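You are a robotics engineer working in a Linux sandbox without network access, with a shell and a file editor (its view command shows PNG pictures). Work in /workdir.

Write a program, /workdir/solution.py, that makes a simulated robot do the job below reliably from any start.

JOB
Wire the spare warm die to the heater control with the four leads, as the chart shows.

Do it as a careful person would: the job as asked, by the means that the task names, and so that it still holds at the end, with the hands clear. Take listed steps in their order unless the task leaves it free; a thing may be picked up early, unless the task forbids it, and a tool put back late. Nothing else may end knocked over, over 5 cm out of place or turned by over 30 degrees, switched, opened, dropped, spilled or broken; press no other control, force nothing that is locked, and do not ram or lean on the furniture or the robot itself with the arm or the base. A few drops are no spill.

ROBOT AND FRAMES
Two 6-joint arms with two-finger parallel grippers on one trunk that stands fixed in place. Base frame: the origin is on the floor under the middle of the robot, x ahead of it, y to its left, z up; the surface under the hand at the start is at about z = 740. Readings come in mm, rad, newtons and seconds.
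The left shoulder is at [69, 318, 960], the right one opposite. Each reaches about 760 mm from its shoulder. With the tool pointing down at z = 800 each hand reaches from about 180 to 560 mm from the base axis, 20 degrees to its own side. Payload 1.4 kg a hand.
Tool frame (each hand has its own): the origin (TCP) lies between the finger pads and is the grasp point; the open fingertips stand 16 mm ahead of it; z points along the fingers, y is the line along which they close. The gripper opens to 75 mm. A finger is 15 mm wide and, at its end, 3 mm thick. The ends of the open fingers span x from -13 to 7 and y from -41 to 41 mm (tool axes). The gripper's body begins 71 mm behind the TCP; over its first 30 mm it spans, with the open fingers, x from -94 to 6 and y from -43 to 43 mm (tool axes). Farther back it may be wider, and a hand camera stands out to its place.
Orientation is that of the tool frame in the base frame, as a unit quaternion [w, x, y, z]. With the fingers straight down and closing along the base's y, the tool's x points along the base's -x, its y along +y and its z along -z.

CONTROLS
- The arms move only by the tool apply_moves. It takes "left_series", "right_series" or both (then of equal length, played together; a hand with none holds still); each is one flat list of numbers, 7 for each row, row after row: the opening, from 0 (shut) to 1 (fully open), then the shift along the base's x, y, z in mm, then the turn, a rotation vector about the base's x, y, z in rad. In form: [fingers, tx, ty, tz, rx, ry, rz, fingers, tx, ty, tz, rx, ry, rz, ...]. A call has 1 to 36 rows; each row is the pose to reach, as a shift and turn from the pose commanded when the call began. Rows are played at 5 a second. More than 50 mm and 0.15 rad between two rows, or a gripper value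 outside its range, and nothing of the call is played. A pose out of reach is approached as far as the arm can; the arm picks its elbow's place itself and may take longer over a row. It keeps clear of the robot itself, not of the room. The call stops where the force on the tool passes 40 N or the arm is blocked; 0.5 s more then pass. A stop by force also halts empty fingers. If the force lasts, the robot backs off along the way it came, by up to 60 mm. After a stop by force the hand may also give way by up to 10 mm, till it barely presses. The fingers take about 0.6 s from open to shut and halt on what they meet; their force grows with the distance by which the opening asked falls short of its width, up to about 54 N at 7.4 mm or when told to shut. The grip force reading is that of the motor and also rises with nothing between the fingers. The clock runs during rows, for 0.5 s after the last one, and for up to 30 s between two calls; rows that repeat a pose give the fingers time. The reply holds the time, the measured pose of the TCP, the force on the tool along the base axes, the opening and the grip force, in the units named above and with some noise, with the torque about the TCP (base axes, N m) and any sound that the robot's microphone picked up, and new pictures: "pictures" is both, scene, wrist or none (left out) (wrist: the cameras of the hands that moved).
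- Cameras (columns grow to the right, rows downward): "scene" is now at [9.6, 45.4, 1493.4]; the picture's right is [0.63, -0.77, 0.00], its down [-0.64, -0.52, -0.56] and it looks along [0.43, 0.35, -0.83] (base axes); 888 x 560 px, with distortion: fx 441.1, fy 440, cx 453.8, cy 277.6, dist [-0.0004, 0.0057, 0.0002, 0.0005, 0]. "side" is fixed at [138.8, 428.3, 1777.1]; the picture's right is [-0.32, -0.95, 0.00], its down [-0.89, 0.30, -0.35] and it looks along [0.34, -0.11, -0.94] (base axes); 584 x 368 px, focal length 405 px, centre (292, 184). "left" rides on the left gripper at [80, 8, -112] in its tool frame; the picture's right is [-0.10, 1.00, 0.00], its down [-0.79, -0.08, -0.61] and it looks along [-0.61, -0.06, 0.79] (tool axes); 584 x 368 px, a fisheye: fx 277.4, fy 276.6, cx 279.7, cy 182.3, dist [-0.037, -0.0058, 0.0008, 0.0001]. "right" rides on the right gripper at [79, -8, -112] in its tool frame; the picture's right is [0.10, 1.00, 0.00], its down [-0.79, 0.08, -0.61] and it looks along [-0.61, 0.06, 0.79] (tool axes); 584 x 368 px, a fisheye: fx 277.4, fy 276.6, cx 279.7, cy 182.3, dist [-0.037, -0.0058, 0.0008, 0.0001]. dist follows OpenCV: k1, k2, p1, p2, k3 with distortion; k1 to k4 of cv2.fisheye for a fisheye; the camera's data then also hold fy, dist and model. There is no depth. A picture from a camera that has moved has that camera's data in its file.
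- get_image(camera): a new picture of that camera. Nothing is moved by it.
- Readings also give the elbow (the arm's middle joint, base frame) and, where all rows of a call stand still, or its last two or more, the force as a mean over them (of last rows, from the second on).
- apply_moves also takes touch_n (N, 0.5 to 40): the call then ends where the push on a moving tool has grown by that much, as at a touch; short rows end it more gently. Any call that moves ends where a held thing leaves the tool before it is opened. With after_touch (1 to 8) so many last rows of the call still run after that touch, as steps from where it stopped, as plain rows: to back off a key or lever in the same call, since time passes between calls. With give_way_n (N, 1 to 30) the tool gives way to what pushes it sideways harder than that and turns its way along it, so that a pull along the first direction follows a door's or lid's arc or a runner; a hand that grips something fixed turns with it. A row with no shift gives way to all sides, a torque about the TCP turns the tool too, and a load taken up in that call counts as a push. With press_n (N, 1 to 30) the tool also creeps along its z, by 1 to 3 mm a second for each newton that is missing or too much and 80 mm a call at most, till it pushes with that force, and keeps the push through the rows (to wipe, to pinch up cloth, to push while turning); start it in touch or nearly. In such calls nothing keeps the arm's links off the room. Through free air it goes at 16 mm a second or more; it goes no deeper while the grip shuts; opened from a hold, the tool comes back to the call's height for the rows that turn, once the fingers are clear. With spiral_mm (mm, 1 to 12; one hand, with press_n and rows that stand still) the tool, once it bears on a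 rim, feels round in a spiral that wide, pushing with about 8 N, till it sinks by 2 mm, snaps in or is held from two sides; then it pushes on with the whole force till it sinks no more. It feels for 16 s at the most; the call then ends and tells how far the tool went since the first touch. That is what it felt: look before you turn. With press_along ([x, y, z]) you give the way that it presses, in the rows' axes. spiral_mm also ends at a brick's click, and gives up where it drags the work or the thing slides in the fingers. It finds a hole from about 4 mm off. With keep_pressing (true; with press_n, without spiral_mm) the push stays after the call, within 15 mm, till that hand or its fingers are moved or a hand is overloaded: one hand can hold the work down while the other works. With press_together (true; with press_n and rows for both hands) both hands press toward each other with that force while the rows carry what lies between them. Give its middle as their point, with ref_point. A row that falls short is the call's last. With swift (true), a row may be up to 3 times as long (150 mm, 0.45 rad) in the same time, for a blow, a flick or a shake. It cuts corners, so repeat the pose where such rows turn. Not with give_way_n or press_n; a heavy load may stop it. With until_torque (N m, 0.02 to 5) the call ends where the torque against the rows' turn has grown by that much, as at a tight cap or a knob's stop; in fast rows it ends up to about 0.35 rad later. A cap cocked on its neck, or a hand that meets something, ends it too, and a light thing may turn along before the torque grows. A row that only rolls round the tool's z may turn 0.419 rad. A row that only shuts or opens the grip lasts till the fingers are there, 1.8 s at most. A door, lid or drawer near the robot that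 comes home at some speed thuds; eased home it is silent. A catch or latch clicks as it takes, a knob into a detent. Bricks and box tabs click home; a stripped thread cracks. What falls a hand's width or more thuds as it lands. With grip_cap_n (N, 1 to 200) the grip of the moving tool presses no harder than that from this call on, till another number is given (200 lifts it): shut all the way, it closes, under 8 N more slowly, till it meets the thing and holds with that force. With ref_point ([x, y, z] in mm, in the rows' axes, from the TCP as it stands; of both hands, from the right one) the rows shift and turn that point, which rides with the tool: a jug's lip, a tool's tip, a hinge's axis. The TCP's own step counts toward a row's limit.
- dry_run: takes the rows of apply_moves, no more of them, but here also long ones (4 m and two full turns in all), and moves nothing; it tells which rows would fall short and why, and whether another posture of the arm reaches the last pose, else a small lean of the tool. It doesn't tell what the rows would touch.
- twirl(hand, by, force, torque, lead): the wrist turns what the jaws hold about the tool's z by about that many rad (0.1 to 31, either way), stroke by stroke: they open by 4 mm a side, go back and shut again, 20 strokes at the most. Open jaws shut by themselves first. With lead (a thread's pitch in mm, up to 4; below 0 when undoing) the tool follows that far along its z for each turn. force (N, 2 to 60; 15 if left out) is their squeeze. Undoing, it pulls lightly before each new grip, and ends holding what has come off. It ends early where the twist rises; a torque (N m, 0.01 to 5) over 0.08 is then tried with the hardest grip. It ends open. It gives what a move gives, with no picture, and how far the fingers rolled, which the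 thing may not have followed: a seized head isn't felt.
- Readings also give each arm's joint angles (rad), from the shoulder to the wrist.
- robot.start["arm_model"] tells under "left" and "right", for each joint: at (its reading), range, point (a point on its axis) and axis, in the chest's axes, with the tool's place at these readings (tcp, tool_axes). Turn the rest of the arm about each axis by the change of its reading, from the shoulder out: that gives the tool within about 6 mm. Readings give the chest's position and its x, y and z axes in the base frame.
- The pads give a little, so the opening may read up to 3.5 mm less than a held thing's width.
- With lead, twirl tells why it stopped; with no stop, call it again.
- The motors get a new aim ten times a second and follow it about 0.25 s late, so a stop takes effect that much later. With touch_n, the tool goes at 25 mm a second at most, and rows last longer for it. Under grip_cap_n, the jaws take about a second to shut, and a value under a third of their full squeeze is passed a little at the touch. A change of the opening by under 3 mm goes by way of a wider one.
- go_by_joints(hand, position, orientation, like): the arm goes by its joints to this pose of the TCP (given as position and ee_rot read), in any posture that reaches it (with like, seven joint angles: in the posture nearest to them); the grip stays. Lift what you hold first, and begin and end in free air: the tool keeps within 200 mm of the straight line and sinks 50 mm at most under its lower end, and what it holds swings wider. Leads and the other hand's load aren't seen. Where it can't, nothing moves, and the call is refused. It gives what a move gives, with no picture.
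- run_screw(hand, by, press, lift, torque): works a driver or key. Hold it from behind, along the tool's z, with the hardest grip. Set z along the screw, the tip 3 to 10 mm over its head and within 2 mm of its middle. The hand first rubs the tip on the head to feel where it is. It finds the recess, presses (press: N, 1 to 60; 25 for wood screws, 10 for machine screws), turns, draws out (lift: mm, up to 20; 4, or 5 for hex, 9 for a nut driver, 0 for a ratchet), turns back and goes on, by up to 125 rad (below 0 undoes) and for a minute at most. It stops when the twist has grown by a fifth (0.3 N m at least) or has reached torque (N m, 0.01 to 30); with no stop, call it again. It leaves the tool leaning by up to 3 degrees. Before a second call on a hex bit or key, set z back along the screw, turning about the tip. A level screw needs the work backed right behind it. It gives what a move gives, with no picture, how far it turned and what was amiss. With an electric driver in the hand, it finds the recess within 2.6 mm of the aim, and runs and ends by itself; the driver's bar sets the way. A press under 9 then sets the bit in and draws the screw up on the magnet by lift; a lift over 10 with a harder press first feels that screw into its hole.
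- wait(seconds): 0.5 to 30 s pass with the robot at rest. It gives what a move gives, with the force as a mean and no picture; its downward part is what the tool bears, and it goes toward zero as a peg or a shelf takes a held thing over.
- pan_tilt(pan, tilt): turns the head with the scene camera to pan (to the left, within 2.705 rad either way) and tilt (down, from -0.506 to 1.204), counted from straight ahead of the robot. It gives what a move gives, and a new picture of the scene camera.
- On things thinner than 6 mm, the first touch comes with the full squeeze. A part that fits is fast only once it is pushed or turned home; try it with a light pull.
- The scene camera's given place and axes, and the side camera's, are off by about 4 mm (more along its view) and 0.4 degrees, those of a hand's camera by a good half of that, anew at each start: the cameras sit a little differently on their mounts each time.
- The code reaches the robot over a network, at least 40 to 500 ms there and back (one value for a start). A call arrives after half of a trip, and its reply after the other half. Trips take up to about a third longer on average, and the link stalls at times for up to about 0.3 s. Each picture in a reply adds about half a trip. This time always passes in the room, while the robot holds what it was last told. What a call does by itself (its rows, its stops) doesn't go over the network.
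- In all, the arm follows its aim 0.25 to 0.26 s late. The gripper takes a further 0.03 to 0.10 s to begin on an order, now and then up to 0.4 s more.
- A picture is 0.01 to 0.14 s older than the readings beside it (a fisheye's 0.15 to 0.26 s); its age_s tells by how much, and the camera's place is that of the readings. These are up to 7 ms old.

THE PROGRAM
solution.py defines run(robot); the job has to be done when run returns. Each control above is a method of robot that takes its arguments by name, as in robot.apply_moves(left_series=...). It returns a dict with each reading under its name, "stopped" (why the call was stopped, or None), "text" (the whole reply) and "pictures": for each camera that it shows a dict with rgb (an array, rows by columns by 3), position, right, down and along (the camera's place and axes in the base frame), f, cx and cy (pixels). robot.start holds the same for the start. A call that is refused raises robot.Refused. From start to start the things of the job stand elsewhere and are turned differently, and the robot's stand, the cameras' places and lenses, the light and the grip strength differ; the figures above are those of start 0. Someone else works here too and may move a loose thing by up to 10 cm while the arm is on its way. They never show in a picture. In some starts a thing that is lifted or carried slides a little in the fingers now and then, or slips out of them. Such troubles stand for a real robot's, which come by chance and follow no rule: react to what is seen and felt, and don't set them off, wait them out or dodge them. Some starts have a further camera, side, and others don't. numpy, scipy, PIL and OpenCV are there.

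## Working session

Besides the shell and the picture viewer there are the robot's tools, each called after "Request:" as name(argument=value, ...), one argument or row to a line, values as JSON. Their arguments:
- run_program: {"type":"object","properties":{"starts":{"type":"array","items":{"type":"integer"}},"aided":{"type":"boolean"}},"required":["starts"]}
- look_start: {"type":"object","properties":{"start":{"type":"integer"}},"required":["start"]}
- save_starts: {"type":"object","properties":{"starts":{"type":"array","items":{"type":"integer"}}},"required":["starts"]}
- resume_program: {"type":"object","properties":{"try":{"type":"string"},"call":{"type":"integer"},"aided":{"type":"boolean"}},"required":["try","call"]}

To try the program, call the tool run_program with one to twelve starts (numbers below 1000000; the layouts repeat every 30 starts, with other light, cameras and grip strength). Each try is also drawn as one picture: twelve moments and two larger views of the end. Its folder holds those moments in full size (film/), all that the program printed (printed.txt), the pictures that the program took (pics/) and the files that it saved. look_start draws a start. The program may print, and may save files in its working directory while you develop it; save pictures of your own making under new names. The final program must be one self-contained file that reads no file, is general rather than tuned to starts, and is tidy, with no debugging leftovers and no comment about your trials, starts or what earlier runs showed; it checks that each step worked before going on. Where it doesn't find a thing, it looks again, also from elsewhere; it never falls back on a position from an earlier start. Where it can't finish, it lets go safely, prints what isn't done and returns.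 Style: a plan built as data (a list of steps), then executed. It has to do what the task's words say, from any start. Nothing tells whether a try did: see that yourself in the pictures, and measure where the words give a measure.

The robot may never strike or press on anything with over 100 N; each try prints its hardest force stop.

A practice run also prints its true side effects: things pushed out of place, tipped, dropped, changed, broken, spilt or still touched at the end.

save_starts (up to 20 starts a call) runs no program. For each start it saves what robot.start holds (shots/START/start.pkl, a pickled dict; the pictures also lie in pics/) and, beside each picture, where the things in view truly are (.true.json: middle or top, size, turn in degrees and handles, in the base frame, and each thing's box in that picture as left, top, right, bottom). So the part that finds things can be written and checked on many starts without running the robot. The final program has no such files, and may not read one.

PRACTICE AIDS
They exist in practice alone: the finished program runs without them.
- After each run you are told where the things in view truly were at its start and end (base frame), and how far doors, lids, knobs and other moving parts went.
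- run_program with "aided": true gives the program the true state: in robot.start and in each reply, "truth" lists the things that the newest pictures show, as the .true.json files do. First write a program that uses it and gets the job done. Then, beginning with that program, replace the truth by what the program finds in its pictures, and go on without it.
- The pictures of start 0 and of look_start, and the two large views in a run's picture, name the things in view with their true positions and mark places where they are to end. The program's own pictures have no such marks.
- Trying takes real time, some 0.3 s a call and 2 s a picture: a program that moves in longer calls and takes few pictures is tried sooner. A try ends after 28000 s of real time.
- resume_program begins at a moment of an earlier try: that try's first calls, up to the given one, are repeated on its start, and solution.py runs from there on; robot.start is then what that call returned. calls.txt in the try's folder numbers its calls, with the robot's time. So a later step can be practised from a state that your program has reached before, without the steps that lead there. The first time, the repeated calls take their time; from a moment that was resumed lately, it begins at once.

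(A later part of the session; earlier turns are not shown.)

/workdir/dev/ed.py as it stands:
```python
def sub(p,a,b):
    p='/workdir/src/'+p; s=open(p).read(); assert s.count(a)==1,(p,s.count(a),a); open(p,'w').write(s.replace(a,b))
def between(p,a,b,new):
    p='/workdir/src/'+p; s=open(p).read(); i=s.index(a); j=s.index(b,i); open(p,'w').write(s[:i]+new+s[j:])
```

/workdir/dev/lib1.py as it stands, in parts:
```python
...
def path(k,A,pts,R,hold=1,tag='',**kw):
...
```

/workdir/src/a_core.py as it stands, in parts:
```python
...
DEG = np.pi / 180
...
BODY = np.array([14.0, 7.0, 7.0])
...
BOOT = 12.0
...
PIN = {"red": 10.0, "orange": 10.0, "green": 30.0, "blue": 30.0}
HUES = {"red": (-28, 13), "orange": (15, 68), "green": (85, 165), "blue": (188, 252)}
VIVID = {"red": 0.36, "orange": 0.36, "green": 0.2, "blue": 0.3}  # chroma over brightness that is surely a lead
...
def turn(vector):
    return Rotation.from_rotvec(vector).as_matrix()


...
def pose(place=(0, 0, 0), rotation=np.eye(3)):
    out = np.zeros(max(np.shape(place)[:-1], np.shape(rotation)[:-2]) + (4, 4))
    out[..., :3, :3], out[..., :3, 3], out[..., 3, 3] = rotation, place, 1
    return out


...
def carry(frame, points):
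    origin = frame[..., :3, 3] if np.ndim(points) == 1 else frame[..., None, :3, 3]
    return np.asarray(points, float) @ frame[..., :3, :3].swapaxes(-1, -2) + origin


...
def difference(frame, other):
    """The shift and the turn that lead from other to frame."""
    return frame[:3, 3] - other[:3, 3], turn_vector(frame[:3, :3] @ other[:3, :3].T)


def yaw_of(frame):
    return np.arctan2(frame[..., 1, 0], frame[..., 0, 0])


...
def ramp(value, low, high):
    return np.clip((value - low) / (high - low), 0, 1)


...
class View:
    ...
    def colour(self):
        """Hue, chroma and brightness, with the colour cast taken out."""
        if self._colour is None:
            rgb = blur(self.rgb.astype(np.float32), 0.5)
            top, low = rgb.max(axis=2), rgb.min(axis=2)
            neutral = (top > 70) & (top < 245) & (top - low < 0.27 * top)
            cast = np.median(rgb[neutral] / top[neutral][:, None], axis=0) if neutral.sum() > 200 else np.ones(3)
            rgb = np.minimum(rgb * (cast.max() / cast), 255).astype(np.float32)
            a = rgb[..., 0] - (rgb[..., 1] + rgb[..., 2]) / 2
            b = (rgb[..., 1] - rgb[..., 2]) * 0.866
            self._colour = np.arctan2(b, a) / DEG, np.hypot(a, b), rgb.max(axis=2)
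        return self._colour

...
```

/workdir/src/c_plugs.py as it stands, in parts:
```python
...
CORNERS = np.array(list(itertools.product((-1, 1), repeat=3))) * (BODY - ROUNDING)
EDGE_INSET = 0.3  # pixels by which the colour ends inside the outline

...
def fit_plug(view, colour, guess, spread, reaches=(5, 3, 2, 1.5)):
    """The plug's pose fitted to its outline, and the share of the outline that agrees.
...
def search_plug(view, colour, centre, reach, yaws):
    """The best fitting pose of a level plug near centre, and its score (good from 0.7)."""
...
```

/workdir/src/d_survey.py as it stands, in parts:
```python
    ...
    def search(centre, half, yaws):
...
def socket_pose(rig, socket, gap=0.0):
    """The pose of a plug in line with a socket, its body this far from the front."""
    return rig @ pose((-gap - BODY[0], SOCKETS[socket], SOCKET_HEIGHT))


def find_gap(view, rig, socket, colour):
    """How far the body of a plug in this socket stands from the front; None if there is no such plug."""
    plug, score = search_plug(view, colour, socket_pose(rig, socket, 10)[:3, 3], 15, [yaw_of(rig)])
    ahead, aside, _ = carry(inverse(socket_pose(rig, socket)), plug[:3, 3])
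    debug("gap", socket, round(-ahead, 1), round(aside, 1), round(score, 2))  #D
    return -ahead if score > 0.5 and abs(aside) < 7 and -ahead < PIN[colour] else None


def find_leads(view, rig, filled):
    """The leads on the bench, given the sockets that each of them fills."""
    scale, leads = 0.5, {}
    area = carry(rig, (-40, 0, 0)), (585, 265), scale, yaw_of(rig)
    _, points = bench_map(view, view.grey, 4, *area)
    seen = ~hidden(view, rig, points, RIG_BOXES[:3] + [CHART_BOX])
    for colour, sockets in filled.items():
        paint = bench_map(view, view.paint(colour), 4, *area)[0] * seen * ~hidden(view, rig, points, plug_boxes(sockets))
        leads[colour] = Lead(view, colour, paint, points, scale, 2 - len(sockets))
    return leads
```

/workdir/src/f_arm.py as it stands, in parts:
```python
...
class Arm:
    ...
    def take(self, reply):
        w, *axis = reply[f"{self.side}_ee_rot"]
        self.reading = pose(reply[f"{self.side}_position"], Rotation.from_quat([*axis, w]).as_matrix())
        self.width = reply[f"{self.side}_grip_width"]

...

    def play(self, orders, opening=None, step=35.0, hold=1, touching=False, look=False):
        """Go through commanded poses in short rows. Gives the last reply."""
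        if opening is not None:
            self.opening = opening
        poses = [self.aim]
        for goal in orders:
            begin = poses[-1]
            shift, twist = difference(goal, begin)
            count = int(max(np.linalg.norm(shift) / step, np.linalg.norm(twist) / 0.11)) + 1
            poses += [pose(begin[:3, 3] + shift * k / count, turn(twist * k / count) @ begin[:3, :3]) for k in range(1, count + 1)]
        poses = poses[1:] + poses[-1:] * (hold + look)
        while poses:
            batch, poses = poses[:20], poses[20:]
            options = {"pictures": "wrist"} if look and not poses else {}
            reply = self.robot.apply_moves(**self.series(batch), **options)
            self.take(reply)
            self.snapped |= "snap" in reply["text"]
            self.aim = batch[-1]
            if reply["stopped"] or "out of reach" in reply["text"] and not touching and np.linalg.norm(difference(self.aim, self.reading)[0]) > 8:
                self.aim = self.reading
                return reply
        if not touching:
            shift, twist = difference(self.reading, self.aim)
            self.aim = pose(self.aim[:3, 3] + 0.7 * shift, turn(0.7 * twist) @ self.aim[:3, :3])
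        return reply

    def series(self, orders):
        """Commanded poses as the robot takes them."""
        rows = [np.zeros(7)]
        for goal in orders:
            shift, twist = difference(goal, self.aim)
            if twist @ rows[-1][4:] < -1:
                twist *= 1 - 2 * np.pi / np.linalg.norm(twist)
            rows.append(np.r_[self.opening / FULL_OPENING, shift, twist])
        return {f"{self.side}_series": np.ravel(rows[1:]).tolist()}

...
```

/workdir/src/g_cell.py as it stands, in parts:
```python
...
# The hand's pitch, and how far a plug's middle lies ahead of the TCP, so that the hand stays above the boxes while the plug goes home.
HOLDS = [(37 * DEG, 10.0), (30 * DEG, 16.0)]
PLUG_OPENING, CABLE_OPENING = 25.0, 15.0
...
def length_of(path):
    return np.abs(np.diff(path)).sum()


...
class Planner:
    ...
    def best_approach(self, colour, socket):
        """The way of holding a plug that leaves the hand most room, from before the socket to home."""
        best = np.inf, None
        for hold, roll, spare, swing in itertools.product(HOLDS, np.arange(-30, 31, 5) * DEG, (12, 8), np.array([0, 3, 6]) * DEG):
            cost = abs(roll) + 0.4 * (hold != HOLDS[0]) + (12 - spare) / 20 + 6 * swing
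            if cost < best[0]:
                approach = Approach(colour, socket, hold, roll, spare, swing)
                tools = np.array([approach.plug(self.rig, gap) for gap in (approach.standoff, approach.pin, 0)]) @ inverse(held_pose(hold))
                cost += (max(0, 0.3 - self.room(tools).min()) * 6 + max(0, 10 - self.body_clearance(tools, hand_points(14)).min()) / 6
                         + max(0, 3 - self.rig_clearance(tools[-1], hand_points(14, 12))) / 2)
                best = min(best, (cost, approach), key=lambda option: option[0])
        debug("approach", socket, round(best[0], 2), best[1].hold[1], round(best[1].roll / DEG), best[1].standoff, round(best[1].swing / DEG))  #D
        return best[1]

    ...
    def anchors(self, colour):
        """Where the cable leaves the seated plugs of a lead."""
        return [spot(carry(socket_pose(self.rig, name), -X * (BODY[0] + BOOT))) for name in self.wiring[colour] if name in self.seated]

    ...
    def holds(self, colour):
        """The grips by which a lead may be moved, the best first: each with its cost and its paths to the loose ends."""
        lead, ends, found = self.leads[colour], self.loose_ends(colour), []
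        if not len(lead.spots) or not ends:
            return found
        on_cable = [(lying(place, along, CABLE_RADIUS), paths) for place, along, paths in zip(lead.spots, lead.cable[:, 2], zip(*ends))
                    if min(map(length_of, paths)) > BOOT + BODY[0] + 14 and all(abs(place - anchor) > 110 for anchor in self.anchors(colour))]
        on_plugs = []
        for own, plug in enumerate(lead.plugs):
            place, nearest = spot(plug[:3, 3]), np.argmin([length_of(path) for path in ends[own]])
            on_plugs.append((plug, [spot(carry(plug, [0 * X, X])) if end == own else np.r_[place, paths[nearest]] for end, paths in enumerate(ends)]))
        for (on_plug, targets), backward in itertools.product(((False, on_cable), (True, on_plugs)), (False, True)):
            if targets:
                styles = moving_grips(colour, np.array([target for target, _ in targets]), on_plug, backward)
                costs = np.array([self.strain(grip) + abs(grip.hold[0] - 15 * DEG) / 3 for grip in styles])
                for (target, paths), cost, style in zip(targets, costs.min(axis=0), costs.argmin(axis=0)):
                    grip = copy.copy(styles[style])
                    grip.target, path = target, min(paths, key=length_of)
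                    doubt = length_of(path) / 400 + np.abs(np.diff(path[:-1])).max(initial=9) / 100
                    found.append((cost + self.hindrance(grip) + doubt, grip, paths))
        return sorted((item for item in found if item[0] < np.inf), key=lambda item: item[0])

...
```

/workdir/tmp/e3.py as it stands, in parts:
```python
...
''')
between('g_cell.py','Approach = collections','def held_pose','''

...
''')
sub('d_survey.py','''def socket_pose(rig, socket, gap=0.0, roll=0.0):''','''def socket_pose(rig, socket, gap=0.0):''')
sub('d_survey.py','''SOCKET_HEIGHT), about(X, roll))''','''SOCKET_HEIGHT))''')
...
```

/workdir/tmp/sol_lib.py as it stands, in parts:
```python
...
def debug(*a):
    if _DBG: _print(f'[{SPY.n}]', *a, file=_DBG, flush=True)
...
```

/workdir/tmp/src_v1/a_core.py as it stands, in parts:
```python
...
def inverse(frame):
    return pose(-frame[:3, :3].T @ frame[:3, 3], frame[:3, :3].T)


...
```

```bash
cd /workdir; cat src/b_fronts.py src/d_tchart.py; cat dev/tools.py; cat dev/sum.py; cat dev/ed.py
```

```text
# ---------------------------------------------------------------- the box fronts

# Letters as strokes about their middle, at the size of the socket labels.
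GLYPHS = {
    "H": [[(-5.3, -7.1), (-5.3, 7.1)], [(5.3, -7.1), (5.3, 7.1)], [(-5.3, 0.2), (5.3, 0.2)]],
    "T": [[(-6, 7), (6, 7)], [(0, 7), (0, -7.1)]],
    "1": [[(-4.6, 4.2), (0, 7.1), (0.4, -7.1)], [(-4.5, -7.1), (4.8, -7.1)]],
    "2": [[(-4.4, 4.5), (-3, 6.5), (-0.3, 7.2), (2.4, 6.3), (3.6, 3.9), (2.5, 1.2), (-3, -3.8), (-4.5, -6.9), (4.2, -6.9)]],
    "A": [[(-6.6, -7.1), (-0.8, 7.1), (0.6, 7.1), (6.4, -7.1)], [(-4.3, -2.9), (4.3, -2.9)]],
    "B": [[(-5.9, 0.3), (1.5, 0.3), (4.2, 1.4), (5.3, 3.9), (4.5, 6.1), (2, 7.1), (-5.9, 7.1), (-5.9, -7.2), (2, -7.2),
           (5, -6.1), (6.2, -3.3), (4.9, -0.8), (1.5, 0.3)]],
    "C": [[(6.1, 4.1), (4, 6.5), (0.5, 7.3), (-3.5, 6.1), (-5.7, 3.1), (-6.2, 0), (-5.7, -3.3), (-3.5, -6.4), (0.5, -7.5),
           (4, -6.7), (6.4, -4.2)]],
    "D": [[(-6, -7.2), (-6, 7.1), (0, 7.1), (3.8, 5.7), (5.9, 2.9), (6.4, 0), (5.8, -3.3), (3.6, -6.1), (0, -7.2), (-6, -7.2)]],
}
LABEL_HEIGHT = SOCKET_HEIGHT + 22.8
FINE = 2  # pixels per mm in straightened pictures


def letters(text):
    """Each letter of a label with its place to the right of the label's middle."""
    return zip(text, (0,) if len(text) == 1 else (-6.85, 8.2 if text == "T1" else 9.0))


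def grid(half_width, half_height, scale):
    """Offsets to the right and upward of the pixels of a patch."""
    nx, ny = round(half_width * scale), round(half_height * scale)
    return np.meshgrid(np.arange(-nx, nx + 1) / scale, np.arange(ny, -ny - 1, -1) / scale)


def ink(text, right, up):
    distance = np.full(right.shape, np.inf)
    for letter, offset in letters(text):
        for stroke in GLYPHS[letter]:
            for (ax, ay), (bx, by) in zip(stroke, stroke[1:]):
                dx, dy, px, py = bx - ax, by - ay, right - offset - ax, up - ay
                along = np.clip((px * dx + py * dy) / (dx * dx + dy * dy), 0, 1)
                distance = np.minimum(distance, np.hypot(px - along * dx, py - along * dy))
    return ramp(distance, 1.8, 1.2)


def front_marks():
    """The landmarks on the fronts: their places in the rig's frame and their looks."""
    marks = []

    def add(y, z, look):
        marks.append((np.array([0, y, z]), blur(look.astype(np.float32), 0.7 * FINE)))

    for name, y in SOCKETS.items():
        on_die = len(name) == 1
        radius = np.hypot(*grid(*((12.5, 12.5) if on_die else (8, 8)), FINE))
        add(y, SOCKET_HEIGHT, ramp(radius, 3.5, 4) - (0.75 * ramp(radius, 10.2, 10.7) if on_die else 0))
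        for letter, offset in letters(name):
            look = ink(letter, *grid(11 if on_die else 7.5, 10.5, FINE))
            add(y - offset, LABEL_HEIGHT, look if on_die else -look)
    right, up = grid(8, 9.5, FINE)
    for side, y in ((1, SOCKETS["T2"] + 29.6), (-1, SOCKETS["T2"] - 22.0)):
        add(y, SOCKET_HEIGHT + 43.1, -ramp(side * right, -0.25, 0.25) * ramp(np.abs(up), 7.25, 6.75))
    return marks


MARKS = front_marks()


def mark_scores(view, camera, rig, reach):
    """For each landmark, how well it matches at each shift within reach of its expected place."""
    scores = []
    for place, look in MARKS:
        right, up = grid(look.shape[1] // 2 / FINE + reach, look.shape[0] // 2 / FINE + reach, FINE)
        pixels = view.project(carry(rig, place - right[..., None] * Y + up[..., None] * Z), camera)
        scores.append(likeness(sample(view.grey, pixels), look, 1.5))
    return scores


def peak(score):
    """The best value of a score map and its offset from the middle in pixels (right, up); None on the rim."""
    row, col = np.unravel_index(score.argmax(), score.shape)
    if row in (0, score.shape[0] - 1) or col in (0, score.shape[1] - 1):
        return 0.0, None
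    fine = [(line[0] - line[2]) / (2 * (line[0] - 2 * line[1] + line[2]) - 1e-9)
            for line in (score[row, col - 1:col + 2], score[row - 1:row + 2, col])]
    return score[row, col], np.array([col + fine[0] - score.shape[1] // 2, score.shape[0] // 2 - row - fine[1]])


def match_fronts(view, rig, pivot, spread, reach):
    """The camera's pose fitted to the landmarks, and the matches (points, pixels); None if too few.

    The pose may differ from view.pose by a shift and a turn about pivot, of about spread (mm, rad).
    """

    def camera_at(step):
        return pose(pivot) @ small_pose(step) @ pose(-pivot) @ view.pose

    camera = view.pose
    if reach > 5:
        best = 0
        for roll in (0, -3 * DEG, 3 * DEG):
            trial = camera_at(np.r_[0, 0, 0, rig[:3, 0] * roll])
            votes = sum(cv2.dilate(ramp(score, 0.55, 0.9), np.ones((9, 9))) for score in mark_scores(view, trial, rig, reach))
            value, offset = peak(blur(votes, 3))
            if value > best:
                best, camera = value, shifted(trial, rig[:3, :3] @ (Y * offset[0] - Z * offset[1]) / FINE)
    start = np.r_[carry(camera @ inverse(view.pose), pivot) - pivot, turn_vector(camera @ inverse(view.pose))]
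    for window, slack in ((5, 2.0), (4, 0.7), (2.5, 0.3)):
        points, pixels = [], []
        for (place, _), score in zip(MARKS, mark_scores(view, camera, rig, window)):
            value, offset = peak(score)
            if value > 0.72:
                points.append(carry(rig, place))
                pixels.append(view.project(carry(rig, place - (Y * offset[0] - Z * offset[1]) / FINE), camera))
        if len(points) < 4:
            return None
        points, pixels = np.array(points), np.array(pixels)
        start = robust_fit(lambda step: (view.project(points, camera_at(step)) - pixels).ravel() / slack, np.repeat(spread, 3), start)
        camera = camera_at(start)
    good = np.linalg.norm(view.project(points, camera) - pixels, axis=1) < 0.9
    return (camera, points[good], pixels[good]) if good.sum() >= 4 else None


# ---------------------------------------------------------------- the chart

BAR_LENGTH, ROW_PITCH, LABEL_OFFSET = 121.0, 32.0, 20.5  # in units in which its letters match the socket labels


def find_bar(view, colour):
    """The left and right end of this colour's bar on the chart, in pixels; None if there is none."""
    count, labels, stats, _ = cv2.connectedComponentsWithStats((view.paint(colour) > 0.4).astype(np.uint8))
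    best = 0, None
    for label in np.flatnonzero((stats[:, cv2.CC_STAT_AREA] > 100) & (stats[:, cv2.CC_STAT_AREA] < 2500)):
        pixels = np.argwhere(labels == label)[:, ::-1].astype(float)
        spreads, axes = np.linalg.eigh(np.cov(pixels.T))
        width, length = np.sqrt(12 * spreads)
        if 8 < length / width < 35 and len(pixels) > 0.8 * width * length and length > best[0]:
            along = axes[:, 1] * np.sign(axes[0, 1])
            best = length, pixels.mean(axis=0) + np.outer(np.percentile((pixels - pixels.mean(axis=0)) @ along, (0.5, 99.5)), along)
    return best[1]


def read_chart(view):
    """For each colour, its socket on the heater and on the die holder; None if the chart cannot be read."""
    bars = {colour: find_bar(view, colour) for colour in PIN}
    if any(ends is None for ends in bars.values()):
        return None
    colours = sorted(bars, key=lambda colour: bars[colour][:, 1].mean())
    places = np.array([(x, -row * ROW_PITCH) for row in range(len(colours)) for x in (0, BAR_LENGTH)])
    homography, _ = cv2.findHomography(places, np.vstack([bars[colour] for colour in colours]))
    right, up = grid(12, 13, FINE)

    def score(name, x, row):
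        values = []
        for letter, offset in letters(name):
            patch = sample(view.grey, cv2.perspectiveTransform(np.dstack([right + x + 0.85 * offset, up - row * ROW_PITCH]), homography))
            values.append(likeness(patch, -blur(ink(letter, *grid(8, 9.5, FINE)).astype(np.float32), 0.7 * FINE)).max())
        return np.mean(values)

    columns = []
    for side, x in ((1, -LABEL_OFFSET), (-1, BAR_LENGTH + LABEL_OFFSET)):
        names = [name for name, y in SOCKETS.items() if side * y > 0]
        scores = [{name: score(name, x, row) for name in names} for row in range(len(colours))]
        ranked = sorted((sum(row[name] for row, name in zip(scores, order)), order) for order in itertools.permutations(names))
        if ranked[-1][0] < 0.65 * len(names) or ranked[-1][0] - ranked[-2][0] < 0.12:
            return None
        columns.append(ranked[-1][1])
    return dict(zip(colours, zip(*columns)))


import glob, json, pickle, sys, os
import numpy as np, cv2
np.set_printoptions(precision=2, suppress=True, linewidth=170)
def lib(*parts):
    fs=sorted(glob.glob('/workdir/src/*.py'))
    if parts: fs=[f for f in fs if os.path.basename(f)[0] in parts]
    src=''.join(open(f).read() for f in fs+['/workdir/dev/harness.py']); open('/workdir/tmp/sol_lib.py','w').write(src)
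    sys.path.insert(0,'/workdir/tmp'); import sol_lib; return sol_lib
def start(s): return pickle.load(open(f'/workdir/shots/{s}/start.pkl','rb'))
def truth_of(s):
    th={}
    for f in glob.glob(f'/workdir/shots/{s}/pics/*.true.json'):
        for t in json.load(open(f))['things']: th[(t['name'],tuple(t['centre']))]=t
    return list(th.values())
def true_plugs(S,things):
    """colour -> list of body poses (flat), from the truth"""
    out={}
    for c in S.PIN:
        lead=[t for t in things if t['name']==c+' lead']; out[c]=[]
        for t in things:
            if t['name']==c+' plug' and lead:
                p=np.array(t['centre']); e=np.array(lead[0]['corners']); e=e[np.argmin(np.linalg.norm(e-p,axis=1))]
                d=p-e; d[2]=0; d/=np.linalg.norm(d)+1e-9; p=p+d*(1 if S.PIN[c]==10 else -9)
                out[c].append(S.flat_pose(*p,np.arctan2(d[1],d[0])))
    return out
def draw_plug(S,im,view,plug,colour,k=1,off=(0,0),c=(0,255,255)):
    import itertools
    P=S.carry(plug,np.array(list(itertools.product((-1,1),repeat=3)))*S.BODY); uv=(view.project(P)-off+.5)*k-.5
    for i in range(8):
        for b in (1,2,4):
            if i&b==0: cv2.line(im,tuple((uv[i]*16).astype(int)),tuple((uv[i|b]*16).astype(int)),c,1,cv2.LINE_AA,4)
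    uv=(view.project(S.carry(plug,[[14,0,0],[14+S.PIN[colour],0,0],[-14,0,0],[-26,0,0]]))-off+.5)*k-.5
    for a in (0,2): cv2.line(im,tuple((uv[a]*16).astype(int)),tuple((uv[a+1]*16).astype(int)),(255,0,255),1,cv2.LINE_AA,4)
def crop_plug(S,view,plug,colour,r=40,k=4,more=()):
    u,v=view.project(plug[:3,3]).round().astype(int)
    im=cv2.getRectSubPix(view.rgb,(2*r+1,2*r+1),(float(u),float(v)))[:,:,::-1]; im=cv2.resize(im,None,fx=k,fy=k,interpolation=cv2.INTER_CUBIC)
    draw_plug(S,im,view,plug,colour,k,(u-r,v-r))
    for m in more: draw_plug(S,im,view,m,colour,k,(u-r,v-r),(255,255,255))
    return im[::-1,::-1].copy() if view.fisheye else im
def sheet(ims,cols,name='/workdir/tmp/a.png'):
    ims=list(ims)
    while len(ims)%cols: ims.append(ims[0]*0)
    cv2.imwrite(name,np.vstack([np.hstack(ims[i:i+cols]) for i in range(0,len(ims),cols)]))
def label(im,t,y=14): cv2.putText(im,t,(3,y),0,.45,(0,255,255),1,cv2.LINE_AA); return im
def entries(run):
    f=open(glob.glob(f'/workdir/runs/{run}/log.pkl')[0],'rb')
    while True:
        try: yield pickle.load(f)
        except EOFError: return
class Fake:
    def __init__(s,start): s.start=start
def plan_map(S,view,plan,moves=(),k=0.8,half=(470,215),cx=-105):
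    """top-down picture in the rig's frame with what was found, and moves"""
    im,_=S.bench_map(view,view.rgb,4,S.carry(plan.rig,(cx,0,0)),half,k,S.yaw_of(plan.rig)); im=im[:,:,::-1].copy()
    def px(z):
        l=(z-S.spot(plan.rig[:3,3]))*np.exp(-1j*S.yaw_of(plan.rig)); return int((half[0]-l.imag)*k),int((half[1]-l.real+cx)*k)
    C={'red':(0,0,255),'orange':(0,160,255),'green':(0,200,0),'blue':(255,80,0)}
    for c,L in plan.leads.items():
        for z in L.spots: cv2.circle(im,px(z),1,(0,0,0),-1)
        for p in L.plugs: cv2.arrowedLine(im,px(S.spot(p[:3,3])),px(S.spot(S.carry(p,(35,0,0)))),(255,255,255),1,cv2.LINE_AA,tipLength=.3)
    for g,t in moves:
        z=S.spot(g.target[:3,3]); cv2.circle(im,px(z),8,C[g.colour],2)
        if not isinstance(t,str):
            cv2.line(im,px(z),px(z-30*np.exp(1j*S.yaw_of(g.target))),(0,0,0),2); w=S.spot(t.target[:3,3])
            cv2.arrowedLine(im,px(z),px(w),C[g.colour],1,cv2.LINE_AA,tipLength=.05); cv2.line(im,px(w),px(w-30*np.exp(1j*S.yaw_of(t.target))),(0,0,0),2)
            e,h=t.expected; cv2.arrowedLine(im,px(e),px(e+35*np.exp(1j*h)),C[g.colour],3,cv2.LINE_AA,tipLength=.3)
    return im
WIRING={'red':('H1','C'),'orange':('H2','A'),'green':('T1','D'),'blue':('T2','B')}
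def state(S,run,upto):
    """planner and arm as they were after call upto; and the log entries by call"""
    log={}
    for n,t,d in entries(run):
        if n>upto+12: break
        if t=='start': arm=S.Arm(Fake(d),'left')
        elif t=='survey':
            if n<=upto: sv=d
        else:
            log[n]=(t,)+d
            if n<=upto and 'left_position' in d[1] and t!='dry_run': arm.take(d[1]); arm.aim=arm.reading
    arm.errors=sv[1]; p=S.Planner(arm,sv[0],WIRING); p.seated=sv[2]
    return p,arm,log
"""sum.py run...: short digest of debug.txt"""
import sys,re,glob
for pat in sys.argv[1:]:
  for d in sorted(glob.glob(f'/workdir/runs/{pat}*')):
    L=open(d+'/debug.txt').read().split('\n'); out=[]; last=None
    for i,l in enumerate(L):
        m=re.match(r'\[(\d+)\]\s*(.*)',l)
        if not m: 
            if l.strip(): out.append(l[:120])
            continue
        n,t=m.groups(); s=None
        if t.startswith('PLUG'): s='P '+t.split()[1][0]+'>'+re.search(r'-> (\w+)',t).group(1)
        elif t.startswith('CABLE'): s='C '+t.split()[1][0]
        elif t.startswith('MOVEPLUG'): s='M '+t.split()[1][0]
        elif 'heard' in t: s='*' if 'snap' in t else 'HEARD '+t[9:40]
        elif t.startswith('PRINT'): s='<<'+t[6:].replace('Setback: ','')+'>>'
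        elif t.startswith('held') and not t.endswith('roll 0'): s='roll'+t.split()[-1]
        elif 'out of reach' in t: s='OOR'
        elif 'left the' in t: s='SLIP'
        elif t.startswith('route risk') and float(t.split()[-1])>10: s='risk%.0f'%float(t.split()[-1])
        elif t.startswith('NOFRONTS'): s=t
        elif t.startswith('route refused'): s='rr'
        elif 'stopped' in t and 'blocked' not in t: s='STOP '+t[10:70]
        if s and s!=last: out.append(s if s in('*','rr') or s.startswith('roll') else f'{n}:{s}')
        if s: last=s
    print(d.split('/')[-1],' '.join(out)[:1800]); print()
def sub(p,a,b):
    p='/workdir/src/'+p; s=open(p).read(); assert s.count(a)==1,(p,s.count(a),a); open(p,'w').write(s.replace(a,b))
def between(p,a,b,new):
    p='/workdir/src/'+p; s=open(p).read(); i=s.index(a); j=s.index(b,i); open(p,'w').write(s[:i]+new+s[j:])
```

```bash
cd /workdir; ls runs | tail -8; grep -h "out of reach" runs/026*/debug.txt | head -8; grep -n -B12 -A12 "out of reach" runs/026*15*/debug.txt | cut -c1-190 | head -90
```

```text
024_start1
024_start15
024_start19
025_start15
026_start15
026_start3
026_start4
026_start5
[203]    .. left hand out of reach, approached as far as the arm can: row 3 (row 3: the arm would meet the robot's body; short by 7.0 mm and 0.035 rad)
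[204]    .. left hand out of reach, approached as far as the arm can: row 1 (row 1: the arm would meet the robot's body; short by 7.0 mm and 0.017 rad)
[205]    .. left hand out of reach, approached as far as the arm can: row 1 (row 1: the arm would meet the robot's body; short by 8.0 mm and 0.035 rad)
[206]    .. left hand out of reach, approached as far as the arm can: row 1 (row 1: the arm would meet the robot's body; short by 7.0 mm and 0.017 rad)
[231]    .. left hand out of reach, approached as far as the arm can: row 3 (row 3: the arm would meet the robot's body; short by 8.0 mm and 0.035 rad)
[232]    .. left hand out of reach, approached as far as the arm can: row 1 (row 1: the arm would meet the robot's body; short by 6.0 mm and 0.017 rad)
[233]    .. left hand out of reach, approached as far as the arm can: row 1 (row 1: the arm would meet the robot's body; short by 6.0 mm and 0.017 rad)
[234]    .. left hand out of reach, approached as far as the arm can: row 1 (row 1: the arm would meet the robot's body; short by 6.0 mm and 0.017 rad)
140-[191]       push 0 [-5.  -1.6  0.1] [-1.2  0. ] ([282.0, 377.0, 785.0], 94)
141-[192]       push 0 [-3.5  0.1 -2. ] [-0.2 -0.1] ([280.0, 380.0, 783.0], 93)
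142-[193]       push 3 [-2.7  0.5 -2.1] [-0.3  1.1] ([281.0, 381.0, 783.0], 94)
143-[194]       push 6 [-2.   0.2 -1.9] [-0.6  2.4] ([282.0, 382.0, 783.0], 94)
144-[195]       push 9 [-1.1  0.5 -2.3] [-0.7  3.5] ([282.0, 382.0, 784.0], 93)
145-[196]       push 12 [-0.5  0.1 -2.4] [-0.7  3.5] ([283.0, 383.0, 784.0], 93)
146-[197]       push 15 [ 1.5  0.1 -2.4] [-0.7  3.5] ([284.0, 384.0, 784.0], 93)
147-[198]       push 15 [ 1.5  0.1 -2.4] [-0.7  3.5] ([284.0, 384.0, 784.0], 93)
148-[199]       push 18 [ 1.5 -0.  -2.2] [-0.7  3.5] ([284.0, 384.0, 784.0], 94)
149-[200]       push 21 [ 1.7  0.1 -2.4] [-0.7  3.5] ([284.0, 384.0, 784.0], 94)
150-[201]       push 0 [ 1.4 -0.9 -1.7] [0. 0.] ([284.0, 384.0, 784.0], 94)
151-[202]       push -0.0 [ 0.1 -1.  -1.3] [0. 0.] ([284.0, 383.0, 783.0], 95)
152:[203]    .. left hand out of reach, approached as far as the arm can: row 3 (row 3: the arm would meet the robot's body; short by 7.0 mm and 0.035 rad)
153-[203]       push -3.0 [-0.6 -0.3 -1.4] [0. 0.] ([285.0, 383.0, 783.0], 95)
154:[204]    .. left hand out of reach, approached as far as the arm can: row 1 (row 1: the arm would meet the robot's body; short by 7.0 mm and 0.017 rad)
155-[204]       push -6.0 [ 0.2 -0.6 -0.9] [0. 0.] ([285.0, 383.0, 783.0], 95)
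156:[205]    .. left hand out of reach, approached as far as the arm can: row 1 (row 1: the arm would meet the robot's body; short by 8.0 mm and 0.035 rad)
157-[205]       push -9.0 [ 0.8 -1.1 -0.5] [0. 0.] ([285.0, 383.0, 783.0], 95)
158:[206]    .. left hand out of reach, approached as far as the arm can: row 1 (row 1: the arm would meet the robot's body; short by 7.0 mm and 0.017 rad)
159-[206]       push -12.0 [ 1.5 -1.5 -0.2] [0. 0.] ([285.0, 383.0, 783.0], 95)
160-[207]    !! stopped stopped in row 10 (left hand): the force on the tool passed its limit at 44 N (the readings are from after the stop); the commanded pose is now the measured one
161-[207]    .. heard: snap
162-[207]       push 0 [ 3.4  0.4 -1.7] [0. 0.] ([285.0, 386.0, 783.0], 94)
163-[209] PRINT Setback: the red plug sticks in H1
164-[209] route risk 15.8
165-[213] survey {'red': (2, 47), 'orange': (2, 59), 'green': (0, 41), 'blue': (2, 36)}
166-[213] gap T1 1.9 -0.9 1.25
167-[213] gap D -1.0 -1.6 1.26
168-[216] gap H1 -3.4 -0.5 1.17
169-[220]      shut 12.8
170-[221]       push 0.0 [0.8 0.1 0.7] [0. 0.] ([285.0, 385.0, 783.0], 94)
171-[222]       push 3.0 [0.6 0.1 0.4] [0. 0.] ([285.0, 385.0, 783.0], 95)
172-[223]       push 6.0 [ 0.7 -0.2  0.3] [0. 0.] ([285.0, 385.0, 783.0], 95)
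173-[224]       push 9.0 [ 1.  -0.2  0.6] [0. 0.] ([285.0, 385.0, 783.0], 94)
174-[225]       push 12.0 [ 0.8 -0.1 -0.4] [0. 0.] ([285.0, 385.0, 783.0], 94)
175-[226]       push 15.0 [ 0.9 -0.   0. ] [0. 0.] ([285.0, 385.0, 783.0], 95)
176-[227]       push 18.0 [ 1.1 -0.3 -0.1] [0. 0.] ([285.0, 385.0, 783.0], 95)
177-[228]       push 21.0 [ 0.8 -0.3 -0.5] [0. 0.] ([285.0, 385.0, 783.0], 95)
178-[229]       push 0 [ 0.4 -1.1  0.8] [0. 0.] ([285.0, 385.0, 783.0], 95)
179-[230]       push -0.0 [-0.2 -1.   0.8] [0. 0.] ([286.0, 384.0, 783.0], 96)
180:[231]    .. left hand out of reach, approached as far as the arm can: row 3 (row 3: the arm would meet the robot's body; short by 8.0 mm and 0.035 rad)
181-[231]       push -3.0 [-0.6 -1.   1.1] [0. 0.] ([286.0, 384.0, 783.0], 96)
182:[232]    .. left hand out of reach, approached as far as the arm can: row 1 (row 1: the arm would meet the robot's body; short by 6.0 mm and 0.017 rad)
183-[232]       push -6.0 [-0.  -1.4  1.5] [0. 0.] ([286.0, 384.0, 783.0], 96)
184:[233]    .. left hand out of reach, approached as far as the arm can: row 1 (row 1: the arm would meet the robot's body; short by 6.0 mm and 0.017 rad)
185-[233]       push -9.0 [ 0.6 -1.8  1.9] [0. 0.] ([286.0, 384.0, 783.0], 96)
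186:[234]    .. left hand out of reach, approached as far as the arm can: row 1 (row 1: the arm would meet the robot's body; short by 6.0 mm and 0.017 rad)
187-[234]       push -12.0 [ 1.3 -2.3  2.3] [0. 0.] ([286.0, 384.0, 783.0], 96)
188-[235]    !! stopped stopped in row 10 (left hand): the force on the tool passed its limit at 45 N (the readings are from after the stop); the commanded pose is now the measured one
189-[235]       push 0 [ 0.8 -0.1  0.4] [0. 0.] ([285.0, 386.0, 783.0], 95)
190-[237] route risk 14.7
191-[241] survey {'red': (1, 45), 'orange': (2, 55), 'green': (0, 41), 'blue': (2, 39)}
192-[241] gap H1 5.0 -0.6 1.26
193-[241] gap T1 1.9 -0.9 1.27
194-[241] gap D -1.7 -2.3 1.26
195-[241]   CABLE red [-68.  34.  80.] -> [-170.   60.   65.] expect [-94. -86. -91.] style 15 0 180 (0.86, 3.04, [181]) plugs [array([ -99., -144.,  -95.])]
196-[245]      cable seen [-2.7 -1.8] 0
197-[246]      cable seen [0.3 0.2] 0
198-[248]      down [1.1 1.6 3.3]
```

```bash
cd /workdir; cat tmp/v6.py; cat tmp/u4.py; cat tmp/v3.py | head -40; grep -h " off " runs/02[46]*/debug.txt | head -30
```

```text
import sys,re,glob; sys.path.insert(0,'dev'); sys.path.insert(0,'tmp')
from tools import *
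from v1 import true_rig,S,DEG
D=pickle.load(open('tmp/surveys.pkl','rb')); H={}
for run,n,pic,truth,rig,seated in D:
    if run[:3] not in('024','026'): continue
    v=S.View(pic); T=true_rig(int(run.split('start')[1]))
    for c in S.PIN:
        for so in WIRING[c]:
            if so in seated:
                p,sc=S.search_plug(v,c,S.socket_pose(rig,so,10)[:3,3],15,[S.yaw_of(rig)]); g0=S.carry(S.inverse(S.socket_pose(rig,so)),p[:3,3])
                f,sh=S.fit_plug(v,c,p,np.r_[3,3,.01,.01,.01,6*DEG],(2,1.5,1.5)); g=S.carry(S.inverse(S.socket_pose(rig,so)),f[:3,3])
                q=min([S.carry(S.inverse(T),np.array(t['centre']))-(-15 if S.PIN[c]==10 else -5,S.SOCKETS[so],45) for t in truth if t['name']==c+' plug'],key=np.linalg.norm)
                H.setdefault((run,so),[]).append((n,g0[0],g[0],g[1],q[0],q[1]))
for k,h in H.items():
    h=np.array(h); d=h-h[0]
    if len(h)>5: print(k,len(h),'first %.1f %.1f'%tuple(h[0,1:3]),'search d %.1f..%.1f'%(d[:,1].min(),d[:,1].max()),'fit d %.1f..%.1f'%(d[:,2].min(),d[:,2].max()),'aside %.1f'%abs(d[:,3]).max(),' true %.1f %.1f'%(d[:,4].min(),abs(d[:,5]).max()))
import sys; sys.path.insert(0,'dev')
from tools import *
from multiprocessing import Pool
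S=lib(); DEG=S.DEG
D=pickle.load(open('tmp/surveys.pkl','rb'))
def work(i):
    run,n,pic,truth,rig,seated=D[i]; v=S.View(pic); res=[]
    area=S.carry(rig,(-40,0,0)),(585,265),.5,S.yaw_of(rig); _,points=S.bench_map(v,v.grey,4,*area)
    seen=~S.hidden(v,rig,points,S.RIG_BOXES[:3]+[S.CHART_BOX])
    for c in S.PIN:
        so=[k for k in WIRING[c] if k in seated]
        if len(so)==2: continue
        paint=S.bench_map(v,v.paint(c),4,*area)[0]*seen*~S.hidden(v,rig,points,S.plug_boxes(so))
        thick=S.blur(paint,2.5); tops=np.argwhere((thick>0.4)&(thick==cv2.dilate(thick,np.ones((15,15)))))
        T=[np.array(t['centre']) for t in truth if t['name']==c+' plug' and 735<t['centre'][2]<765]
        got=[0]*len(T)
        for r,k in tops[:14]:
            p,sc=S.search_plug(v,c,np.r_[points[r,k,:2],747],7.5,np.arange(0,360,15)*DEG)
            dist=[np.linalg.norm(t[:2]-p[:2,3]) for t in T]
            if dist and min(dist)<40: j=int(np.argmin(dist)); got[j]=max(got[j],sc)
            else: res.append((run,n,c,False,sc,p[:3,3],i,thick[r,k]))
        for t,g in zip(T,got): res.append((run,n,c,True,g,t,i,0))
    return res
with Pool(4) as p: R=sum(p.map(work,range(len(D))),[])
pickle.dump(R,open('tmp/scores.pkl','wb'))
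b=[0,.01,.5,.6,.7,.8,.9,1,1.1,2]
print(b); print('true',np.histogram([r[4] for r in R if r[3]],b)[0]); print('false',np.histogram([r[4] for r in R if not r[3]],b)[0])
ims=[]
for r in [r for r in R if (r[3] and .3<r[4]<.9)][::2][:40]+[r for r in R if not r[3] and r[4]>.65][:30]:
    v=S.View(D[r[6]][2]); u,w=v.project(r[5]); im=cv2.resize(cv2.getRectSubPix(v.rgb,(50,50),(float(u),float(w)))[:,:,::-1],None,fx=3,fy=3,interpolation=cv2.INTER_CUBIC)
    ims.append(label(label(im,f'{r[0][1:3]}_{r[0][9:]} {r[1]} {r[2][0]}'),f'{r[3]} {r[4]:.2f}',145))
sheet(ims,10)
import sys,re,glob; sys.path.insert(0,'dev')
from tools import *
S=lib(); DEG=S.DEG; np.set_printoptions(precision=2,suppress=True)
D=pickle.load(open('tmp/heldpics.pkl','rb'))
for sp in (0.3,1,1.5,2,3,6):
  R=[]
  for d,n,c,so,pic,vp,tool,W,tr,k in D:
    if '024_start15' in d: continue
    v=S.View(pic); v.pose=vp; nom=tool@S.held_pose(S.HOLDS[0]); rot=nom[:3,:3]@S.about(S.Y,-(tr['tilt']-90)*DEG)
    p=S.carry(W,np.array(tr['centre']))+rot[:,0]*(1 if S.PIN[c]==10 else -9); true=S.pose(p,rot)
    if np.linalg.norm(p-nom[:3,3])>14: continue
    f,sh=S.fit_plug(v,c,nom,np.r_[4,1.5,4,.3*DEG,sp*DEG,.3*DEG],(8,5,3,2,1.5))
    tip=S.X*(14+S.PIN[c])
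    R.append(np.r_[90-tr['tilt'],S.turn_vector(S.inverse(nom)@f)[1]/DEG,S.carry(S.inverse(true)@f,tip)-tip,S.PIN[c],sh])
  R=np.array(R); R=R[abs(R[:,0])<8]; e=R[:,1]-R[:,0]; L=R[:,5]==30
  print(sp,len(R),'true %.1f %.1f'%(R[:,0].mean(),R[:,0].std()),'err %.1f %.1f max %.1f'%(e.mean(),e.std(),abs(e).max()),'tip long',R[L,2:5].mean(0),R[L,2:5].std(0),abs(R[L,4]).max().round(1),'short',R[~L,2:5].mean(0),R[~L,2:5].std(0),R[:,6].min().round(2))
[50]    off [-2.1  2.9  7.8]
[307]    off [ 89.6 -63.7  27.3]
[269]    off [45.5 12.1  8.1]
[278]    off [-20.4   9.8 -15.3]
[378]    off [-16.4  31.9   1.9]
[461]    off [1.1 1.1 8.7]
[649]    off [-21.   13.5   6. ]
[661]    off [ 6.  -4.7  2.3]
[274]    off [ 2.3 -0.8  8.3]
```

```bash
cd /workdir; cp -r src tmp/src_v3; cat > tmp/e1.py <<'EOF'
from ed import *
sub('c_plugs.py','EDGE_INSET = 0.3','EDGE_INSET = 0.4')
sub('a_core.py','"blue": (188, 252)}','"blue": (178, 252)}')
sub('a_core.py','''            rgb = np.minimum(rgb * (cast.max() / cast), 255).astype(np.float32)
''','''            washed_out = ramp((top > 250).mean(), 0.2, 0.5)
            rgb = np.minimum(rgb * (cast.max() / cast) ** (1 - washed_out), 255).astype(np.float32)
''')
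sub('a_core.py','import itertools\n','import itertools\nimport re\n')
# survey
between('d_survey.py','def find_gap(','def find_leads(','''def find_plugged(view, rig, socket, colour):
    """How far the body of a plug in this socket stands from the front, and to the left; None if there is no such plug."""
    home = socket_pose(rig, socket)
    plug, score = search_plug(view, colour, carry(home, -10 * X), 15, [yaw_of(rig)])
    plug, _ = fit_plug(view, colour, plug, np.r_[3, 3, 0.01, 0.01, 0.01, 6 * DEG], (2, 1.5, 1.5))
    ahead, aside, _ = carry(inverse(home), plug[:3, 3])
    debug("gap", socket, round(-ahead, 1), round(aside, 1), round(score, 2))  #D
    return np.array([-ahead, aside]) if score > 0.5 and abs(aside) < 7 and -ahead < PIN[colour] else None


''')
# arm
between('f_arm.py','    def play(','    def series(','''    def play(self, orders, opening=None, step=35.0, hold=1, touching=False, look=False, leash=np.inf):
        """Go through commanded poses in short rows, or with a leash until the hand trails by that much. Gives the last reply."""
        if opening is not None:
            self.opening = opening
        poses = [self.aim]
        for goal in orders:
            begin = poses[-1]
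            shift, twist = difference(goal, begin)
            count = int(max(np.linalg.norm(shift) / step, np.linalg.norm(twist) / 0.11)) + 1
            poses += [pose(begin[:3, 3] + shift * k / count, turn(twist * k / count) @ begin[:3, :3]) for k in range(1, count + 1)]
        poses = poses[1:] + poses[-1:] * (hold + look)
        while poses:
            count = 20 if leash == np.inf or len(poses) < 5 else 3
            batch, poses = [self.aim] + poses[:count], poses[count:]
            options = {"pictures": "wrist"} if look and not poses else {}
            reply = self.robot.apply_moves(**self.series(batch[1:]), **options)
            self.take(reply)
            self.snapped |= "snap" in reply["text"]
            self.aim, short = batch[-1], re.search(r"out of reach.*?row (\\d+)", reply["text"])
            trail = np.linalg.norm(difference(self.aim, self.reading)[0])
            debug("     trail", round(trail)) if leash < np.inf and trail > 12 else 0  #D
            if reply["stopped"] or trail > (8 if short and not touching else leash):
                self.aim = self.reading
                return reply
            if short and touching:
                self.aim = batch[int(short[1]) - 1]
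                return reply
        if not touching:
            shift, twist = difference(self.reading, self.aim)
            self.aim = pose(self.aim[:3, 3] + 0.7 * shift, turn(0.7 * twist) @ self.aim[:3, :3])
        return reply

''')
# planner
sub('g_cell.py','HOLDS = [(37 * DEG, 10.0), (30 * DEG, 16.0)]','HOLDS = [(37 * DEG, 11.0), (32 * DEG, 15.0)]')
sub('g_cell.py','for gap in (approach.standoff, approach.pin, 0)])','for gap in (approach.standoff, approach.pin, 1)])')
sub('g_cell.py','''                    if min(map(length_of, paths)) > BOOT + BODY[0] + 14 and all(abs(place - anchor) > 110 for anchor in self.anchors(colour))]''',
'''                    if all(length_of(path[:-1]) > (14 if end < len(lead.plugs) else 35) for end, path in enumerate(paths))
                    and all(abs(place - anchor) > 110 for anchor in self.anchors(colour))]''')
EOF
PYTHONPATH=dev python3 tmp/e1.py; grep -n "LEASH\|find_gap" src/*.py
```

```text
src/h_skills.py:126:                gap = find_gap(view, self.rig, socket, colour)
src/h_skills.py:324:        gap = find_gap(view, rig, socket, colour)
```

```bash
cd /workdir; cat runs/*/debug.txt | grep -h "out of reach" | sed 's/^\[[0-9]*\] *//; s/short by.*//' | sort | uniq -c | sort -rn | head -12 | cut -c1-220
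```

```text
     48 .. left hand out of reach, approached as far as the arm can: row 2 (row 2: the arm would meet the robot's body; 
     37 .. left hand out of reach, approached as far as the arm can: row 1 (row 1: the arm would meet the robot's body; 
     11 .. left hand out of reach, approached as far as the arm can: row 14 (row 14: the arm would meet the robot's body; 
      4 .. left hand out of reach, approached as far as the arm can: row 8 (row 8: the arm would meet the robot's body; 
      3 .. left hand out of reach, approached as far as the arm can: row 7 (row 7: the arm would meet the robot's body; 
      3 .. left hand out of reach, approached as far as the arm can: row 3 (row 3: the arm would meet the robot's body; 
      3 .. left hand out of reach, approached as far as the arm can: row 13 (row 13: the arm would meet the robot's body; 
      2 .. left hand out of reach, approached as far as the arm can: row 4 (row 4: the arm would meet the robot's body; 
      2 .. left hand out of reach, approached as far as the arm can: row 17 (row 17: the arm would meet the robot's body; 
      1 .. left hand out of reach, approached as far as the arm can: row 9 (row 9: the arm would meet the robot's body; 
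      1 .. left hand out of reach, approached as far as the arm can: row 7 (row 7: the arm can't take that pose from this posture; 
      1 .. left hand out of reach, approached as far as the arm can: row 6 (row 6: the arm would meet the robot's body; 
```

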